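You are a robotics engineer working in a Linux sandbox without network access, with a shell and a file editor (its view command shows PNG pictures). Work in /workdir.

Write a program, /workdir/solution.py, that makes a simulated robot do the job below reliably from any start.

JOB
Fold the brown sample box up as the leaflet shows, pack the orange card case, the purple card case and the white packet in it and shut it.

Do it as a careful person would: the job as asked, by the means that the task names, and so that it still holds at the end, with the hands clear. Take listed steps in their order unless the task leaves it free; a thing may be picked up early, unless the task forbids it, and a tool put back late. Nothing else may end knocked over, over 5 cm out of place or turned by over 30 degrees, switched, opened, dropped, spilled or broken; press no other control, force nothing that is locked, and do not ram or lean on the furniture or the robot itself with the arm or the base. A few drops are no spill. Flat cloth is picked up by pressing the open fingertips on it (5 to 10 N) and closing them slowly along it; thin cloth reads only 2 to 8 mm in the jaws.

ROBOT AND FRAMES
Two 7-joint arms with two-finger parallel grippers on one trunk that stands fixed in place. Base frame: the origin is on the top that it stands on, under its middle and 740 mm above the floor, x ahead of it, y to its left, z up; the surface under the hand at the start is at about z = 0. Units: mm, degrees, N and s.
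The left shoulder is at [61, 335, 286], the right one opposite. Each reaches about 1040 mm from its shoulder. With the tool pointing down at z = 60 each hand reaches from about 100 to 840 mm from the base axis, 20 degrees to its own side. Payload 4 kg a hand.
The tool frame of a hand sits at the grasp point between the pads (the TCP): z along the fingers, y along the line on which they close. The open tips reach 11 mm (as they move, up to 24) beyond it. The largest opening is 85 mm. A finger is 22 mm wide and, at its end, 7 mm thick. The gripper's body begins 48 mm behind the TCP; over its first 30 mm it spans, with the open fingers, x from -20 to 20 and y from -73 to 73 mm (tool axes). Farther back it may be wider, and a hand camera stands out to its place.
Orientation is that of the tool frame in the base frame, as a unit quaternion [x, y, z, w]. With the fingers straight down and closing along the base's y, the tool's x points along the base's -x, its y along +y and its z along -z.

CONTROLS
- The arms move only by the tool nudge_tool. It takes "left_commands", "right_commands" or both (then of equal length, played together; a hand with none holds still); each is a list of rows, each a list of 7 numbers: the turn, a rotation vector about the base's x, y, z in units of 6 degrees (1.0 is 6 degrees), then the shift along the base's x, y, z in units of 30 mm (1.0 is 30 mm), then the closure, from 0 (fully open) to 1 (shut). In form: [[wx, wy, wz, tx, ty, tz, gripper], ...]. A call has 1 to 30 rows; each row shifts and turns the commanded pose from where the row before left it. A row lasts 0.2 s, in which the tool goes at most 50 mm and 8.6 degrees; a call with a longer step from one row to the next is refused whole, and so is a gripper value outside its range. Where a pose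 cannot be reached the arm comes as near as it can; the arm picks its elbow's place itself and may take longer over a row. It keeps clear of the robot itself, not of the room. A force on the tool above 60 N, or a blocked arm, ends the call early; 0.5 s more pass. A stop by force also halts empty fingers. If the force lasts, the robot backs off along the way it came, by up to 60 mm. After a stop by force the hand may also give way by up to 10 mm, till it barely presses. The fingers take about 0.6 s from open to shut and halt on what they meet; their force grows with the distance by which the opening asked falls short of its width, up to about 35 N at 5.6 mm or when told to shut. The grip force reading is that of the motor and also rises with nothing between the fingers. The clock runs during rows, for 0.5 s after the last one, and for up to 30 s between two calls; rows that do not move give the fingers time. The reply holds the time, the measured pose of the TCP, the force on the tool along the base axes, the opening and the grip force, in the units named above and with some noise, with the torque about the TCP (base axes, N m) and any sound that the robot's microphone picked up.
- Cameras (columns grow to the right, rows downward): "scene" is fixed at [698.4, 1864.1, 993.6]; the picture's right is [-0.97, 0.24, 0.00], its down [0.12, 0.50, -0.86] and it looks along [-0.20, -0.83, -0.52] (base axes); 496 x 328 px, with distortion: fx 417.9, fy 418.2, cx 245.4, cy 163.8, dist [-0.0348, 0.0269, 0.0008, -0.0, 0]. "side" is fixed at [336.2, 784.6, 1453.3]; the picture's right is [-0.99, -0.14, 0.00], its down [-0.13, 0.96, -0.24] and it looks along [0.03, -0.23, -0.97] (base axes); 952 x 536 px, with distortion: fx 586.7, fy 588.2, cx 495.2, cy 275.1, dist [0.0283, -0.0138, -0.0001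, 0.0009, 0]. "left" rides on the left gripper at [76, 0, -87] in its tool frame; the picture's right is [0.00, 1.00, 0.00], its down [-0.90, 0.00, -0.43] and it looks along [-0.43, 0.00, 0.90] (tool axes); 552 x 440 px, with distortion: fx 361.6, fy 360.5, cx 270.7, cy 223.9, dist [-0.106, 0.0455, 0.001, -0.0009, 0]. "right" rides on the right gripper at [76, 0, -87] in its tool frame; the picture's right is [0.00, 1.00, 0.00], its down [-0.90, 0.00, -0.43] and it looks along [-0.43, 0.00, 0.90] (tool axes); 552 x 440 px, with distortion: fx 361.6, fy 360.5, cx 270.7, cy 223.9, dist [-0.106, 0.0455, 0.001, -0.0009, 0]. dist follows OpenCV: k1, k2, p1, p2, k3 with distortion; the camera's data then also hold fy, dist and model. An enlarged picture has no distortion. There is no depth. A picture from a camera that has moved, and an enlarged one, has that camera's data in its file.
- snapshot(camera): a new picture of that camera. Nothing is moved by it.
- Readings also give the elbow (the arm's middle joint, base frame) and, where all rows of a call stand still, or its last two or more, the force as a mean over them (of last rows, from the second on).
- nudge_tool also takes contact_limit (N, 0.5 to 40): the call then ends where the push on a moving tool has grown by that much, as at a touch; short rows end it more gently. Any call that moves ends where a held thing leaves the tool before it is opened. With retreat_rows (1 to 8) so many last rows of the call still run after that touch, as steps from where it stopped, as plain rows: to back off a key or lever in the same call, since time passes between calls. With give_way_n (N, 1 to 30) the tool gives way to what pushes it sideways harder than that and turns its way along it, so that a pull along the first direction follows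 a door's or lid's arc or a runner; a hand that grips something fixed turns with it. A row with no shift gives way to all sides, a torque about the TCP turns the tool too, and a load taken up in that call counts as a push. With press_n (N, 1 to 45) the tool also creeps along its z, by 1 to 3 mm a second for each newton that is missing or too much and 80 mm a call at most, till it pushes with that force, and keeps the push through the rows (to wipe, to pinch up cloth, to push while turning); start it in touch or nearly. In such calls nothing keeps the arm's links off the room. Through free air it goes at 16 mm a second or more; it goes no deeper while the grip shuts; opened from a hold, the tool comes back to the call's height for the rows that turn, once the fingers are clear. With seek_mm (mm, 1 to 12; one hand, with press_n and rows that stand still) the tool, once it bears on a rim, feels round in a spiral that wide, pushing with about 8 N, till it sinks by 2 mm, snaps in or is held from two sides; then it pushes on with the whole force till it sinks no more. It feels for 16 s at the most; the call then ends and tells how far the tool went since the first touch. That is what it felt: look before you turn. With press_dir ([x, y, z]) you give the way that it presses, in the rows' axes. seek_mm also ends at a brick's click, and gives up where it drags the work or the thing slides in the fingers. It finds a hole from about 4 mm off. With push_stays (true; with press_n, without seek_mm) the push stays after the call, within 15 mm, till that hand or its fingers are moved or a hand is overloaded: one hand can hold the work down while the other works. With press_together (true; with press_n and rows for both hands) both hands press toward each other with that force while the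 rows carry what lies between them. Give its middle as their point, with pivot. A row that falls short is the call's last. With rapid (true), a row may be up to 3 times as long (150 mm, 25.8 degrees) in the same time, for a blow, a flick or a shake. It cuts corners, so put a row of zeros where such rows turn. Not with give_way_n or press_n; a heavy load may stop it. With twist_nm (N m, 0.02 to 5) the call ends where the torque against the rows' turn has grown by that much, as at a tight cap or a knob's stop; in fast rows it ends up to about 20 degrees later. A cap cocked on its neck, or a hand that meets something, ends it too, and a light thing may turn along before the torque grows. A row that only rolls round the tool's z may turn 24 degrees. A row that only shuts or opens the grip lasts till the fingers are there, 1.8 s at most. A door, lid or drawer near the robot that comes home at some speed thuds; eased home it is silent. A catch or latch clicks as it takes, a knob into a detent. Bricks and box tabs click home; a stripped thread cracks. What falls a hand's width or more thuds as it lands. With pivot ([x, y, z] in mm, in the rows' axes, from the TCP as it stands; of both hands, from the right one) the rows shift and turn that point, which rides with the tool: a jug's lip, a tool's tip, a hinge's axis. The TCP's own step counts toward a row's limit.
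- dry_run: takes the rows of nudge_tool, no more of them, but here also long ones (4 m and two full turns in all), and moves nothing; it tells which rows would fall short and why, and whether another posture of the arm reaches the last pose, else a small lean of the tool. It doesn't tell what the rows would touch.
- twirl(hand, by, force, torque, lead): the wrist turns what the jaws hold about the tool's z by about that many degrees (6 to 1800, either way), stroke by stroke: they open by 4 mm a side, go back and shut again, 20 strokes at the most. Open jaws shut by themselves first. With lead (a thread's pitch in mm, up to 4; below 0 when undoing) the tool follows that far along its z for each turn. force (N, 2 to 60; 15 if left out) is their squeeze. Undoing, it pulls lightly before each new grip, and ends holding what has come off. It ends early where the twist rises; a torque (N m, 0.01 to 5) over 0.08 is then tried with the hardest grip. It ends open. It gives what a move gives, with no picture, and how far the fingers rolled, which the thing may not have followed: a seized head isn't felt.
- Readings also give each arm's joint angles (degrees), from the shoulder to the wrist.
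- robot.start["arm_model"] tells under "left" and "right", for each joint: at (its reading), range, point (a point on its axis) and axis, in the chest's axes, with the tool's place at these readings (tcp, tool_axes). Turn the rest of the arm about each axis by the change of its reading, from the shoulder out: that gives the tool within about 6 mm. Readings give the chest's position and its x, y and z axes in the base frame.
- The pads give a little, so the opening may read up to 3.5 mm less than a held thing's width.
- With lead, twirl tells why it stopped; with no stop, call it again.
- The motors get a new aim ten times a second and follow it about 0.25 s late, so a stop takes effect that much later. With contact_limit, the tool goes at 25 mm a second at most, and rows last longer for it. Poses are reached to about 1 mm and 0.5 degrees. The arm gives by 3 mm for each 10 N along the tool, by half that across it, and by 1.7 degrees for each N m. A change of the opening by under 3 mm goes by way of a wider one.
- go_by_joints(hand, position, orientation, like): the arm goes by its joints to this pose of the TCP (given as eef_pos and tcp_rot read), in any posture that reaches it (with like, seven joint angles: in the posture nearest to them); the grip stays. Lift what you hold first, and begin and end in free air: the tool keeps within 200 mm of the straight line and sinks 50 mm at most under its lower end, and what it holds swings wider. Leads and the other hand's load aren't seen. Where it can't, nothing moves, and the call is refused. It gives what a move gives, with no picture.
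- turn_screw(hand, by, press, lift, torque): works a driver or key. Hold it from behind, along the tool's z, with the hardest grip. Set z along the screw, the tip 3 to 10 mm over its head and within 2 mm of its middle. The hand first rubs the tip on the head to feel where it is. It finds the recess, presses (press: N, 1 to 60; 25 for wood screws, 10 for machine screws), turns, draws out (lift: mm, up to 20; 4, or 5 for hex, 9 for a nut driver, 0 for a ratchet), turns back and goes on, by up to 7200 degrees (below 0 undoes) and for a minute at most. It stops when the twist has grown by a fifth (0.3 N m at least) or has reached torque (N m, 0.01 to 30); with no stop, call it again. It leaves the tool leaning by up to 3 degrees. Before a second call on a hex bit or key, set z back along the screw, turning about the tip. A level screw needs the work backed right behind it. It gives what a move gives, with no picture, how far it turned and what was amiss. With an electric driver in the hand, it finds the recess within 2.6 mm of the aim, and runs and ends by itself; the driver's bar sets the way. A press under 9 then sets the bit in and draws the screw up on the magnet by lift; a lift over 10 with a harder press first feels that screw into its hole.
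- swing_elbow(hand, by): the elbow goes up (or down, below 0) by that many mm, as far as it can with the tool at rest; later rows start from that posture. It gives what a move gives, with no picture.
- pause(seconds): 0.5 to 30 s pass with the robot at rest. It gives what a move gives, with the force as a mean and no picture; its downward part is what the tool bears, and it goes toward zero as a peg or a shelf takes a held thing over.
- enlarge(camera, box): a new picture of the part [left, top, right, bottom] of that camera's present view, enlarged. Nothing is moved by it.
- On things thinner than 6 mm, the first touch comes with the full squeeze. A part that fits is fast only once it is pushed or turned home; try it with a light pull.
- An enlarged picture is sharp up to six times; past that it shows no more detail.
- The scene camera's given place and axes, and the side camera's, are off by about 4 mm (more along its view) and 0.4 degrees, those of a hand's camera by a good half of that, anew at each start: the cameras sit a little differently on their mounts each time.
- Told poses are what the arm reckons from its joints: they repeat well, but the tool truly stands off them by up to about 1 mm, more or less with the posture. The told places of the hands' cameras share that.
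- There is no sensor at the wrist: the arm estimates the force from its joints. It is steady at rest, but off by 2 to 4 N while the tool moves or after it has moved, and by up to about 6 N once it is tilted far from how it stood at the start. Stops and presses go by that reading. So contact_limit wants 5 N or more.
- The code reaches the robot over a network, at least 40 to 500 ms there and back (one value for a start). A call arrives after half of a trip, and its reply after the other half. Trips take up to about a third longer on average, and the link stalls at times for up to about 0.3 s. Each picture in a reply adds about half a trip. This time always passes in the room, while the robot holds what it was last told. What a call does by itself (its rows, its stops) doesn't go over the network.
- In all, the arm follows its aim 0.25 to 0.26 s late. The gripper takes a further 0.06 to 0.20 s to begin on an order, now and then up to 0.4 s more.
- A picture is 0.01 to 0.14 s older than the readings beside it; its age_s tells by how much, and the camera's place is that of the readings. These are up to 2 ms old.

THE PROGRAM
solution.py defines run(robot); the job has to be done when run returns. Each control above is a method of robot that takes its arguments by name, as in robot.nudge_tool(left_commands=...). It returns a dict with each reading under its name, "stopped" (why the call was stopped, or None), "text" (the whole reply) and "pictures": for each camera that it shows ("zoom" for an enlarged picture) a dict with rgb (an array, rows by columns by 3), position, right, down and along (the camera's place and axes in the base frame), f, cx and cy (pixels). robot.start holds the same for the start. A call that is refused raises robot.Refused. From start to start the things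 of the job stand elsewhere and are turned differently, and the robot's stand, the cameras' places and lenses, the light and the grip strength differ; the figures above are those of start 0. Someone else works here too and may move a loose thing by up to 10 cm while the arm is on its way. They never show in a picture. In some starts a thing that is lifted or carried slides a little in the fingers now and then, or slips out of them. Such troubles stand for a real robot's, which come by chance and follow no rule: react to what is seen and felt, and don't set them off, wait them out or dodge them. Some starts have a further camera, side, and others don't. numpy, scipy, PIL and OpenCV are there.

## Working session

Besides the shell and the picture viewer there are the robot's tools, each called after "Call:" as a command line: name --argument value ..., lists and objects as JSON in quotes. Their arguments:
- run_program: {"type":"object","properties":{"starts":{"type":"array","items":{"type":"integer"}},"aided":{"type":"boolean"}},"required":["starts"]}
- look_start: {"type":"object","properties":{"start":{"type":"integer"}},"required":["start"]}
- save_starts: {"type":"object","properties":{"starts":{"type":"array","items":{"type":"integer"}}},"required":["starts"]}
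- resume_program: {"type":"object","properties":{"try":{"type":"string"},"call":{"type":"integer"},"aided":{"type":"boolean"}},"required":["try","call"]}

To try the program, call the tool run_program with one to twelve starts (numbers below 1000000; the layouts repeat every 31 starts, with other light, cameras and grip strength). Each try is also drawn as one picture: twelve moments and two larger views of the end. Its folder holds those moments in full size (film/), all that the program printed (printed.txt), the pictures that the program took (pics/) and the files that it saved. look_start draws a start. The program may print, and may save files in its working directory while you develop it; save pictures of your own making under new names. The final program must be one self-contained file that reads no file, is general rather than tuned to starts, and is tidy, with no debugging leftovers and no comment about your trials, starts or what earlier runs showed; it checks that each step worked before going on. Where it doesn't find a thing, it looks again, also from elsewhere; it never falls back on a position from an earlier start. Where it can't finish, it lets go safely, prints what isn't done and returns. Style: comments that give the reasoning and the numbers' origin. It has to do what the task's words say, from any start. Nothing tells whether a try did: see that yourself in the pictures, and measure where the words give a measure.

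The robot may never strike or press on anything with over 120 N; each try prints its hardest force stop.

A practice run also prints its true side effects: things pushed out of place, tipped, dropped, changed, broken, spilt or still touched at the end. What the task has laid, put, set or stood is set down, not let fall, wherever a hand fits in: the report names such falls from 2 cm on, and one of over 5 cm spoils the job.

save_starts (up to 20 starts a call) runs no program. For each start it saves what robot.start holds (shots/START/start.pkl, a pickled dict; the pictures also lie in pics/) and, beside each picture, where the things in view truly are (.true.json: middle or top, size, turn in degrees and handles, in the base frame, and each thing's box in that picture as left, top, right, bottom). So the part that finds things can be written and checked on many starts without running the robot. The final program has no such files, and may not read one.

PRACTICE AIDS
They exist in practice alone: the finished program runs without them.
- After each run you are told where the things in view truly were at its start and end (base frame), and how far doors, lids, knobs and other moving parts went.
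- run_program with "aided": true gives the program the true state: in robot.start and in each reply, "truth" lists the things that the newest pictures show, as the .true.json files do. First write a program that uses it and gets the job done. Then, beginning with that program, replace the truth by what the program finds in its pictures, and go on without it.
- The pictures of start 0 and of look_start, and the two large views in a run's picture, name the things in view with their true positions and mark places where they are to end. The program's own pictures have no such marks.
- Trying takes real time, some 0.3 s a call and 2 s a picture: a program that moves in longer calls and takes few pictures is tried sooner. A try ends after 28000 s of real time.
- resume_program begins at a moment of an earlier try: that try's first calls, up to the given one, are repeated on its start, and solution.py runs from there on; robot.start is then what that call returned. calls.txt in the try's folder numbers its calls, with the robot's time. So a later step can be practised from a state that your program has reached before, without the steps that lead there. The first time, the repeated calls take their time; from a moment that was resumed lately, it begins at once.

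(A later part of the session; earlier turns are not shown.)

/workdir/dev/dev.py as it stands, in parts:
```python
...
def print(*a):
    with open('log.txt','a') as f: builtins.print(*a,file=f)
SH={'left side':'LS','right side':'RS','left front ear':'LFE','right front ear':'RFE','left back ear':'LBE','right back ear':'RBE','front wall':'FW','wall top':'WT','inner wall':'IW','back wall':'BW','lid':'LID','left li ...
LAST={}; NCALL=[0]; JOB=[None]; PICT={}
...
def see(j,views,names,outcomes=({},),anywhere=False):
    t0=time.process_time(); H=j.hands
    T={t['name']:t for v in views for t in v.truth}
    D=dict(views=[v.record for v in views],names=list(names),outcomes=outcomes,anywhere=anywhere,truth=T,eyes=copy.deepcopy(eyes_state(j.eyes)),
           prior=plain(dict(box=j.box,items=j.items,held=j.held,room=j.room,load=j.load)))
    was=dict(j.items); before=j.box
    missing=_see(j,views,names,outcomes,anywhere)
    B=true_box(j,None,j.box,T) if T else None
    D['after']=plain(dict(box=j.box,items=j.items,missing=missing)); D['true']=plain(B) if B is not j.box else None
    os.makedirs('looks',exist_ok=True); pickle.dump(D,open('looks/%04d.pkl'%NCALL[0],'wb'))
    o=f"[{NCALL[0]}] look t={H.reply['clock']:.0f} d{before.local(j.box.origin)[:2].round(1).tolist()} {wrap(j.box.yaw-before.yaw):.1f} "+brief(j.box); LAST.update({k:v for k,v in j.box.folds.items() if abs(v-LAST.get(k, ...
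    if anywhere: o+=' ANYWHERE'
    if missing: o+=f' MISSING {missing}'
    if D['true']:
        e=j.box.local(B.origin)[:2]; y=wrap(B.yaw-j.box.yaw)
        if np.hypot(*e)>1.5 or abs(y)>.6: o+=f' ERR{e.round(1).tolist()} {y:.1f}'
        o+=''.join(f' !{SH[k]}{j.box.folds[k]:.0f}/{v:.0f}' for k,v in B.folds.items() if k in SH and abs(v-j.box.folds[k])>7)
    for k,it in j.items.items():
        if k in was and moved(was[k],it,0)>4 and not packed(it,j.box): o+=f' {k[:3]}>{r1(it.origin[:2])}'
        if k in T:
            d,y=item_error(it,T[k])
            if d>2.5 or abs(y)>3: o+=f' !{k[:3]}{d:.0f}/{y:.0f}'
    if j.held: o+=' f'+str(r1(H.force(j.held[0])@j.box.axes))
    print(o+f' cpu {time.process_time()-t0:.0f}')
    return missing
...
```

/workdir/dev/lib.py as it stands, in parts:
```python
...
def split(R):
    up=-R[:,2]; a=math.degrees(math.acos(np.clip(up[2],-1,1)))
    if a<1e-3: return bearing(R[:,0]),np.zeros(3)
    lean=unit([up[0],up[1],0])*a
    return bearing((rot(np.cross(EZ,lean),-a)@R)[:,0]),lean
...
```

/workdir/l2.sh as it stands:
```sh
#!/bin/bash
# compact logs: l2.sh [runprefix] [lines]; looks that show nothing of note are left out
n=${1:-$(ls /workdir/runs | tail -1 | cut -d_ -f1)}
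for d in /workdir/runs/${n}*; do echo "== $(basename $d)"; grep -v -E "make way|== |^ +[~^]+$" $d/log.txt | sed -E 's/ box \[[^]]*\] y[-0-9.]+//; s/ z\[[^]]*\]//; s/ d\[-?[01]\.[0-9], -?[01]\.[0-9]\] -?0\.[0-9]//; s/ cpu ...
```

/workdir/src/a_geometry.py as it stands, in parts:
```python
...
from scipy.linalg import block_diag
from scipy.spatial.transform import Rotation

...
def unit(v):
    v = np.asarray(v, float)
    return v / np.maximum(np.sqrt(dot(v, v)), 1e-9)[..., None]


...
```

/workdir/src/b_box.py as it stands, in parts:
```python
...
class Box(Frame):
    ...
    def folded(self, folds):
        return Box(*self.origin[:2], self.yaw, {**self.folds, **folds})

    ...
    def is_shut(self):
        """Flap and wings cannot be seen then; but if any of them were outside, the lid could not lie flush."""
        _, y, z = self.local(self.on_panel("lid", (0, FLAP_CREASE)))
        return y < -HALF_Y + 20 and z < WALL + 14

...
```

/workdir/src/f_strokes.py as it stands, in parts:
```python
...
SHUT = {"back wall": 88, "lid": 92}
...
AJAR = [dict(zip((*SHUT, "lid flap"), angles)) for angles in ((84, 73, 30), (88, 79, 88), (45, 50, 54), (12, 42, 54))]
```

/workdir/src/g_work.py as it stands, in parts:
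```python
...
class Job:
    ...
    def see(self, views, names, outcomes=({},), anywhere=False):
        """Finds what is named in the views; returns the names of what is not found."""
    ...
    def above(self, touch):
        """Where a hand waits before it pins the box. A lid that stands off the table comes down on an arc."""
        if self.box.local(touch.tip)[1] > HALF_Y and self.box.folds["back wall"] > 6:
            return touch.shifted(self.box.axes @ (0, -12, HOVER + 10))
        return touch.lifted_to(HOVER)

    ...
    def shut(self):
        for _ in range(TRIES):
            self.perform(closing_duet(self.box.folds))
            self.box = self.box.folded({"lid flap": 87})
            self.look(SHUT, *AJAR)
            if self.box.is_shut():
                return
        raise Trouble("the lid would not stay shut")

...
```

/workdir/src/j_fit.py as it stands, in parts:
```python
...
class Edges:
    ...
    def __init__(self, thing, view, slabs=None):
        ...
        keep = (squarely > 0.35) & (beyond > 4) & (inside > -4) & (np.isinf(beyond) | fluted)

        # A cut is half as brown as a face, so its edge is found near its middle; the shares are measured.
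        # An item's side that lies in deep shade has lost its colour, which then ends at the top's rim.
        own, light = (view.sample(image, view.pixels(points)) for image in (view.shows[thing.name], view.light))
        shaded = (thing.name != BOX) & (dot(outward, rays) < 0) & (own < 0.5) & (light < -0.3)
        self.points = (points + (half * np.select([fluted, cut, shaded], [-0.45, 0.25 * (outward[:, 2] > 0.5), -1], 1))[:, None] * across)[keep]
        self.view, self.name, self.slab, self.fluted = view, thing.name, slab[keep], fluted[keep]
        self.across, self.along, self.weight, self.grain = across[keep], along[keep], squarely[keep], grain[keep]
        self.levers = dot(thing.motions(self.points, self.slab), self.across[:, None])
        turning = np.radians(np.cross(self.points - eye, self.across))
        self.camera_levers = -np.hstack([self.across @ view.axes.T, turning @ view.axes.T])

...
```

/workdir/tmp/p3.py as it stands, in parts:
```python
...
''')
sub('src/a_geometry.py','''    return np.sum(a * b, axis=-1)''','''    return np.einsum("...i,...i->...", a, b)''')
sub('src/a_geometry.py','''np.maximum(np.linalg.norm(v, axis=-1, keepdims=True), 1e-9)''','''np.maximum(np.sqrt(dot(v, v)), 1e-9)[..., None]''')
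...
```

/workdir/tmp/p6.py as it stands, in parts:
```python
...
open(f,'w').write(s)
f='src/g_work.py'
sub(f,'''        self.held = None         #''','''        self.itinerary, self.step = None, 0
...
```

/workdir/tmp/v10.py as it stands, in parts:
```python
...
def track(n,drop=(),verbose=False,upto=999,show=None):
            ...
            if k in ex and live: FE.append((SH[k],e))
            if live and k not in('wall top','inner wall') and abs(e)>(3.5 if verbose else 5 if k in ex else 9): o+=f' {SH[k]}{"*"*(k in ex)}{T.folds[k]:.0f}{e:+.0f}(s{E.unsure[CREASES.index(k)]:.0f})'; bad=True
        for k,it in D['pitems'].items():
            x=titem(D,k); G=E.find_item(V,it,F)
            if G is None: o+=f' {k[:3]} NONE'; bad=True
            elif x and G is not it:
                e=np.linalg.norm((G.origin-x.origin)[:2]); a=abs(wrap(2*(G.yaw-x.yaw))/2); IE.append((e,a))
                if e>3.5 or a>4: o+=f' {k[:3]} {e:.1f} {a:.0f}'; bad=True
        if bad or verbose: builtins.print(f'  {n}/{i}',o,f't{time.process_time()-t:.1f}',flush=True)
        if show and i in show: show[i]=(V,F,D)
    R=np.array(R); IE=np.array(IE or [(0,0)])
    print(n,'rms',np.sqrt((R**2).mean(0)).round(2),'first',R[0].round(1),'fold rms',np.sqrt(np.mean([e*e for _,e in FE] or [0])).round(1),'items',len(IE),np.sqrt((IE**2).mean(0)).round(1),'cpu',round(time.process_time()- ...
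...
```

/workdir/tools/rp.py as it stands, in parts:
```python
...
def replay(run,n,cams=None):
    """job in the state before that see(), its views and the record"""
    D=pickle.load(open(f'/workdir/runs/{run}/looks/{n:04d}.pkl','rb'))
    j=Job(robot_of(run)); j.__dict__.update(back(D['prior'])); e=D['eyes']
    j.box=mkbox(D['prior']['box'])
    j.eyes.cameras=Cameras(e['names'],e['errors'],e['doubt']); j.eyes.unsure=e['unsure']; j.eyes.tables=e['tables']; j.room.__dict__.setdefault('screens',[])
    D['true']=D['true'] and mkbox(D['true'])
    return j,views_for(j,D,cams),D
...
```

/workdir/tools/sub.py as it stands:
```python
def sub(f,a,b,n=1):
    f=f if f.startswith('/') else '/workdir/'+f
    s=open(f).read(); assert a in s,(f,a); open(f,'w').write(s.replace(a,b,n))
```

```bash
cd /workdir; ls -l --time-style=full-iso runs/084*/log.txt runs/084*/start.pkl | awk '{print $7,$9}'; sed -i 's/k in SH and abs(v-j.box.folds\[k\])>7/k in SH and k not in("wall top","inner wall") and abs(v-j.box.folds[k])>7/' dev/dev.py; sed -i "s/s\/ t=\[0-9\]+\/\/;/s\/ t=[0-9]+\/\/; s\/ !(WT|IW)90\\\\\/[0-9]+\/\/g;/" l2.sh; ./l2.sh 084_start7 30; ./l2.sh 084_start13; ./l2.sh 084_start25
```

```text
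10:28:29.510178993 runs/084_start0/log.txt
10:03:53.678457872 runs/084_start0/start.pkl
10:28:46.923636388 runs/084_start12/log.txt
10:05:52.070190397 runs/084_start12/start.pkl
10:30:47.129206296 runs/084_start13/log.txt
10:05:52.142290629 runs/084_start13/start.pkl
10:33:18.266532299 runs/084_start25/log.txt
10:03:52.962457842 runs/084_start25/start.pkl
10:29:27.215719697 runs/084_start6/log.txt
10:03:53.030457845 runs/084_start6/start.pkl
10:29:42.503984952 runs/084_start7/log.txt
10:03:51.966457800 runs/084_start7/start.pkl
== 084_start7
[230] plan 28 right cam -45 hold [60, 160, 9];[236] RS=80 RFE=80 f[0, -1, 27];[250] plan 30 right cam 5 hold [70, 35, 6];[256] FW=48 WT=26 f[1, 7, 31];[265] WT=29;[271] plan 25 left cam -90 hold [0, 140, 7]; TEXT 274 heard: click, click;[278] FW=90 WT=90 IW=90 LS=89 LFE=90 RS=90 RFE=90 f[2, -13, 40];[292] plan 29 left cam 135 hold [60, 160, 6];[298] LBE=87 f[2, 0, 26];[311] LBE=83 f[1, 1, 26];[311] plan 24 left cam -135 hold [-35, -25, 6];[317] RBE=82 f[2, 0, 26];[330] plan 23 left cam 90 hold [-45, 102, 6];[336] BW=5 f[0, 5, 30];[342] plan 29 left cam 90 hold [-45, 102, 6];[356] BW=10;[361] plan 9 left cam 85 hold [55, 170, 6];[367] LW=88 f[11, 3, 28];[380] plan 24 left cam 172 hold [15, 170, 9];[386] RW=87 f[-8, -2, 31];[386] -- slide to [355, -150] y77 by left at [-122, 0, 16];[415] plan 17 left cam 175 hold [-15, 132, 6];[421] FL=52 f[-1, -6, 38];[432] -- carry orange by right s22 from [128, 191, 0] to [338, -210, 3] y77; carried UNSEEN err 1.5 -0.2 z-4.2 tilt1;[459] MISSING ['purple'] !pur100/-2;[463] ANYWHERE pur>[144, 287] !pur6/0;Not done: packing it, shutting it. Reason: the purple could not be packed;cpu 60.68302921;

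== 084_start13
[0] d[273.6, -118.3] 155.5 ANYWHERE ERR[-0.7, 1.5] 0.1 ora>[514, -408] pur>[398, -513] whi>[191, -368] !whi3/-1;[6] d[-2.1, 1.3] -0.0 ;[13] -- carry white packet by right s26 from [194, -368, 3] to [200, -545, 0] y73; carried err 1.5 0.9 z-0.9 tilt0;[38] plan 29 left cam 172 hold [55, -25, 6];[45] LS=83 LFE=-25 LBE=-25 f[7, 0, 28];[65] -- carry orange by right s35 from [516, -407, 0] to [550, -475, 0] y151; carried err 0.4 -0.5 z-0.7 tilt0;[78] -- slide to [467, -177] y43 by left at [-122, 0, 16];[106] plan 32 left cam -95 hold [-55, -25, 6] cpu 14;[113] RS=76 RFE=-32 RBE=-32 f[-7, 1, 26];[119] plan 40 left cam -90 hold [-55, -25, 6];[124] RS=86 f[-7, 1, 25];[136] plan 17 right cam -90 hold [60, 95, 3];[142] LS=77 LFE=81 f[-2, 2, 28];[155] plan 35 right cam -45 hold [60, 160, 3];[161] RS=77 RFE=80 f[-4, 0, 29];[173] plan 29 right cam -5 hold [70, 35, 5];[179] FW=47 WT=28 f[-3, 11, 33];[191] plan 26 right cam -90 hold [0, 185, 3]; TEXT 194 heard: click, click;[198] FW=90 WT=90 IW=90 LS=89 LFE=90 RS=90 RFE=90 f[-3, -10, 44];[211] plan 24 left cam -135 hold [0, -25, 6];[217] LBE=79 f[-1, 0, 25];[223] plan 32 left cam -90 hold [0, -25, 6];[229] RBE=82 f[-1, 0, 25];[241] plan 28 right cam -90 hold [-45, 102, 9];[247] BW=7 f[-3, 4, 29];[261] plan 23 left cam -95 hold [-15, 170, 10];[267] LW=88 f[6, -1, 29];[273] plan 33 left cam -85 hold [-20, 170, 10];[279] RW=87 f[-8, -1, 29];[294] plan 27 right cam 5 hold [-15, 132, 7];[300] FL=51 f[0, -9, 34];[300] -- slide to [476, -251] y50 by left at [122, 0, 16];[324] -- carry orange by right s35 from [550, -474, 0] to [514, -202, 3] y50; TEXT 326 stopped in row 17 (right hand): the held thing left the tool; the commanded pose is now the measured one;[332] ora>[557, -401];[339] -- carry orange by right s35 from [557, -401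, 0] to [514, -202, 3] y50; carried err 0.9 0.1 z0.3 tilt0;[360] -- carry purple by right s30 from [399, -512, 0] to [434, -298, 3] y50;[366] FL=54; carried err 0.2 0.0 z0.0 tilt0;[380] -- carry white packet by right s17 from [201, -545, 0] to [470, -247, 3] y230; carried err 1.3 0.2 z0.2 tilt0;[406] plan 13 left cam -135 hold [0, -72, 48]; TEXT 408 stopped in row 7 (left hand): the force on the tool passed its limit at 68 N (the readings are from after the stop); the commanded pose is now the measured one;[408] BACK OFF left stopped in row 7 (left hand): the force on the tool passed its limit at 68 N (the readings are from after the stop); the commanded pose is now the measured one at [0, 10, 152] f[-2, 6, 2];[414] BW=18 LID=33 cpu 3;[425] plan 33 left cam -135 hold [0, -72, 48];[439] d[0.4, 22.7] -0.1 BW=90 LID=85 FL=87 !FL87/47 !LBE80/90 cpu 3;[445] !FL87/47;[450] !FL87/47 f[0, -10, 27];[450] plan 34 left cam -135 hold [0, -72, 48];[464] d[-0.3, 3.4] -0.5 BW=86 FL=28 !LBE80/89 cpu 3;[470] !LBE80/89;[475] BW=91 FL=50 !LBE80/90 f[1, -13, 26];[475] plan 33 left cam -135 hold [0, -72, 48];[489] d[0.1, 4.8] -0.6 BW=87 FL=28 !LBE80/89 cpu 3;Not done: shutting it. Reason: the lid would not stay shut;cpu 66.467110118;

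== 084_start25
[0] d[280.8, 427.5] -151.7 ANYWHERE ora>[521, 689] pur>[519, 529] whi>[614, 586];[17] plan 10 left cam 95 hold [55, 25, 6];[24] LS=77 LFE=-23 LBE=-23 f[5, 1, 27];[44] -- carry orange by left s35 from [521, 690, 0] to [585, 750, 0] y146; carried err 0.4 0.4 z-1.0 tilt0;[66] -- carry purple by left s20 from [520, 530, 0] to [760, 470, 0] y93; carried err 0.4 -0.0 z1.1 tilt0;[86] -- carry white packet by left s30 from [614, 586, 0] to [690, 645, 0] y69; carried err 0.5 -0.1 z0.5 tilt0;[99] -- slide to [387, 342] y45 by left at [-122, 0, 16];[113] d[0.9, 2.1] 0.6 LS=81;[125] plan 32 right cam 0 hold [55, -25, 6] cpu 21;[130] LS=85 LFE=-34 LBE=-35 f[4, -1, 26];[142] plan 32 left cam 8 hold [-55, -25, 3];[149] RS=84 RFE=-35 RBE=-34 f[-6, -2, 27];[161] plan 32 right cam 0 hold [60, 160, 6];[167] LS=81 LFE=78 f[-2, -2, 29];[179] plan 34 left cam -45 hold [-70, 25, 3];[185] RS=80 RFE=82 f[0, 0, 30];[197] plan 13 left cam -5 hold [-70, 15, 6];[203] FW=46 WT=26 f[-3, 4, 34];[203] -- slide to [417, 276] y44 by left at [122, 0, 16];[223] RS=84;[236] plan 12 right cam 90 hold [0, 185, 6]; TEXT 239 heard: click, click;[243] FW=90 WT=90 IW=90 LS=90 LFE=90 RS=90 RFE=90 f[3, -12, 37];[255] plan 31 right cam 45 hold [60, 160, 6];[261] LBE=79 f[1, -2, 25];[273] plan 14 left cam -45 hold [0, -25, 3];[279] RBE=79 f[2, -1, 30];[295] plan 25 left cam -90 hold [-45, 102, 6];[301] BW=6 f[0, 1, 30];[301] -- slide to [353, 446] y178 by left at [-122, 30, 16];[328] plan 35 left cam 172 hold [55, 220, 3];[334] LW=88 f[8, 2, 34];[348] plan 13 right cam -95 hold [15, 170, 7];[354] RW=88 f[-9, 2, 28];[363] BW=9;[368] plan 30 right cam -175 hold [-15, 132, 6];[374] FL=52 f[-1, -6, 39];[374] -- slide to [337, 344] y143 by left at [-122, 0, 16];[396] -- carry orange by left s35 from [585, 749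, 0] to [585, 750, 0] y101; carried err 0.8 0.3 z0.5 tilt0;[417] -- carry orange by left s18 from [585, 749, 0] to [386, 305, 3] y323; carried err 0.4 -0.3 z-0.1 tilt0;[438] -- carry purple by left s30 from [759, 471, 0] to [760, 470, 0] y48; carried err 0.8 0.3 z-0.1 tilt0;[459] -- carry purple by left s15 from [760, 470, 0] to [286, 381, 3] y323; carried err 0.6 -0.7 z0.1 tilt0;[480] -- carry white packet by left s30 from [689, 645, 0] to [334, 340, 3] y143; carried err 0.9 -0.1 z-1.0 tilt0;[504] plan 20 right cam -45 hold [0, -72, 48];[519] BW=86 LID=89 FL=87 !LBE80/89 !RBE80/89 cpu 4;[525] !LBE80/89;[530] !LBE80/89 f[-4, -10, 24];[530] plan 23 right cam -44 hold [0, -72, 48];[544] d[-0.6, 2.7] -0.0 !LBE80/89 !RBE80/89 cpu 4;[550] !RBE80/89;[555] !RBE80/89 f[-2, -10, 22];[555] plan 22 right cam -44 hold [0, -72, 48];[569] RBE=83 !LBE80/89 cpu 4;[581] ERR[-1.6, -0.1] -0.4 f[-2, -8, 26];[581] plan 21 right cam -44 hold [0, -72, 48];[595] d[-0.9, 2.2] 0.3 !LBE80/89 cpu 3;Not done: shutting it. Reason: the lid would not stay shut;cpu 79.543428849;
```

```bash
cd /workdir/tools; for n in 544 569 595 519; do timeout 100 python3 rp.py 084_start25 $n | tail -2; done; cd ..; ls runs/084_start13/film; sed -n 400,412p runs/084_start13/calls.txt | cut -c1-200
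```

```text
FW=90 WT=90 IW=90 BW=86 LID=87/93 FL=87 LS=90 LFE=90 LBE=80/89 LW=88 RS=90 RFE=90 RBE=80/89 RW=88
{'FW': '83/84', 'WT': '12/13', 'BW': '22/24', 'LID': '54/62', 'LS': '19/20', 'LBE': '1/4', 'LW': '8/10', 'RS': '14/16', 'RBE': '3/5', 'RW': '3/10'}
FW=89 WT=90 IW=90 BW=86 LID=86/93 FL=87 LS=90 LFE=90 LBE=80/89 LW=88 RS=90 RFE=90 RBE=83 RW=88
{'FW': '82/84', 'WT': '12/13', 'BW': '22/23', 'LID': '51/61', 'LS': '19/20', 'LBE': '0/3', 'LW': '8/9', 'RS': '15/16', 'RBE': '3/4', 'RW': '3/10'}
FW=90 WT=90 IW=90 BW=86 LID=86/93 FL=88 LS=90 LFE=90 LBE=80/89 LW=88 RS=90 RFE=90 RBE=83 RW=88
{'FW': '83/84', 'WT': '12/13', 'BW': '23/24', 'LID': '51/61', 'LS': '19/21', 'LBE': '0/3', 'LW': '8/9', 'RS': '14/15', 'RBE': '3/4', 'RW': '2/10'}
FW=90 WT=90 IW=90 BW=86 LID=89 FL=87 LS=89 LFE=90 LBE=80/89 LW=88 RS=90 RFE=90 RBE=80/89 RW=88
{'FW': '82/83', 'WT': '12/13', 'BW': '20/24', 'LID': '51/60', 'LS': '19/20', 'LBE': '0/3', 'LW': '10/11', 'RS': '14/16', 'RBE': '3/5', 'RW': '5/9'}
00_0s.png
01_27s.png
02_64s.png
03_100s.png
04_140s.png
05_188s.png
06_267s.png
07_336s.png
08_475s.png
09_590s.png
10_771s.png
11_814s.png
400 637.3 s enlarge
401 639.9 s nudge_tool
402 640.9 s nudge_tool
403 641.3 s enlarge
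404 641.8 s snapshot
405 642.4 s snapshot
406 642.9 s enlarge
407 650.1 s nudge_tool
408 652.3 s nudge_tool
409 654.3 s nudge_tool
410 655.7 s nudge_tool
411 656.2 s enlarge
412 656.8 s snapshot
```

View /workdir/tmp/m.png

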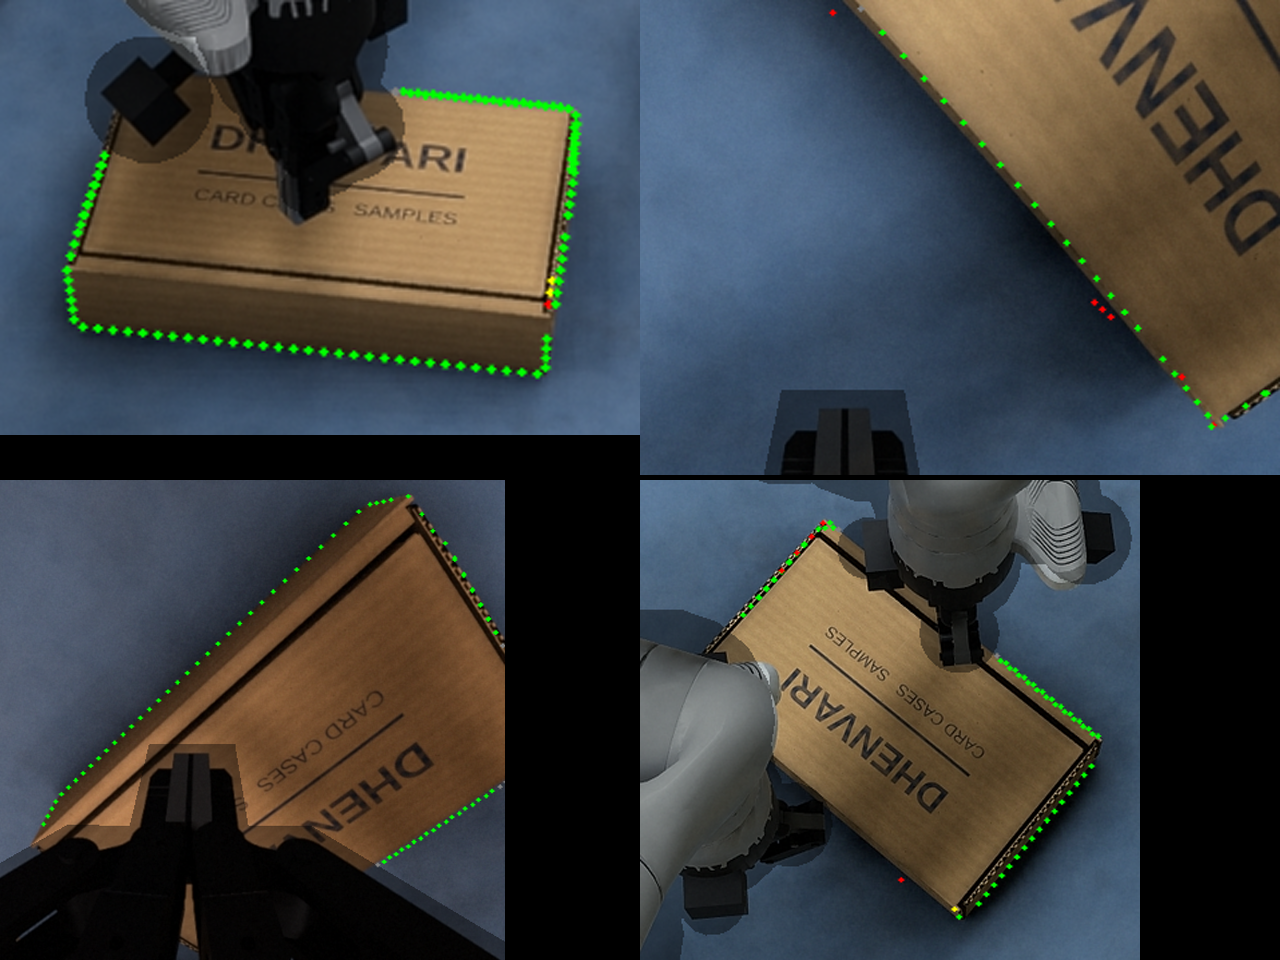

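```bash
cd /workdir && python3 - <<'P'
import sys; sys.path.insert(0,'tools')
from sub import *
sub('src/j_fit.py','''        self.across, self.along, self.weight, self.grain = across[keep], along[keep], squarely[keep], grain[keep]
''','''        self.across, self.along, self.grain = across[keep], along[keep], grain[keep]
        # Where the rims of several slabs coincide, they share the one edge that is there.
        together = cdist(*[unit(self.points - eye)] * 2) * distance[keep, None] < 4.5
        self.weight = squarely[keep] / np.count_nonzero(together @ np.eye(len(axes))[self.slab], axis=1)
''')
sub('src/a_geometry.py','from scipy.spatial.transform','from scipy.spatial.distance import cdist\nfrom scipy.spatial.transform')
sub('src/g_work.py','''self.box.folded({"lid flap": 87})''','''self.box.folded({"lid flap": 87, "left back ear": 89, "right back ear": 89})''')
P
cd tools; cat > shutck.py <<'E'
from rp import *
for a in sys.argv[1:]:
    run,n=a.split('/')
    j,V,D=replay(run,int(n)); j.box=j.box.folded({'left back ear':89,'right back ear':89,'lid flap':87}); t=time.process_time()
    m=j.see(V,D['names'],[SHUT,*AJAR]); T=D['true']
    print(a,m,j.box.is_shut(),T and T.is_shut(),*[f'{j.box.folds[k]:.0f}/{T.folds[k] if T else 0:.0f}' for k in('back wall','lid','lid flap')],f't{time.process_time()-t:.1f}')
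E
timeout 200 python3 shutck.py 084_start25/{519,544,569,595} 084_start13/{414,439,464,489} 083_start3/{452,477,503,529}; tail -qn3 ../runs/084_start{0,6,12}/log.txt; timeout 100 python3 rp.py 084_start13 406 >/dev/null; cp ../tmp/m.png ../tmp/m1.png; timeout 100 python3 rp.py 084_start13 414 > /dev/null
```

```text
084_start25/519 [] False True 85/87 89/93 87/85 t3.7
084_start25/544 [] False True 86/87 87/93 87/85 t0.5
084_start25/569 [] False True 86/87 87/93 87/85 t3.8
084_start25/595 [] False True 85/87 114/93 87/85 t0.9
084_start13/414 [] False False 18/22 33/33 53/53 t4.1
084_start13/439 [] False False 89/90 85/84 87/47 t3.5
084_start13/464 [] False False 86/86 86/86 87/24 t0.9
084_start13/489 [] False False 87/86 84/84 87/23 t0.6
083_start3/452 [] True True 91/87 92/93 87/85 t0.4
083_start3/477 [] True True 89/87 92/94 87/84 t0.5
083_start3/503 [] True True 89/87 92/94 87/84 t0.5
083_start3/529 [] True True 89/87 92/94 87/84 t0.5
[474] look t=636 d[-0.1, -1.3] 0.1 box [431.3, 264.9] y112.5 BW=86 LID=91 FL=87 !LBE78/89 !RBE77/89 cpu 3
The box is folded, packed and shut.
cpu 66.811206759
[541] look t=672 d[-0.0, -0.9] -0.0 box [336.4, 342.7] y143.2 BW=88 LID=92 FL=87 !RBE80/89 cpu 1
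The box is folded, packed and shut.
cpu 64.874125074
[538] look t=704 d[-0.4, 0.5] 0.0 box [226.1, -20.5] y-132.1 BW=89 LID=87 FL=87 !LBE79/90 !RBE79/90 cpu 0
The box is folded, packed and shut.
cpu 64.797241091
```

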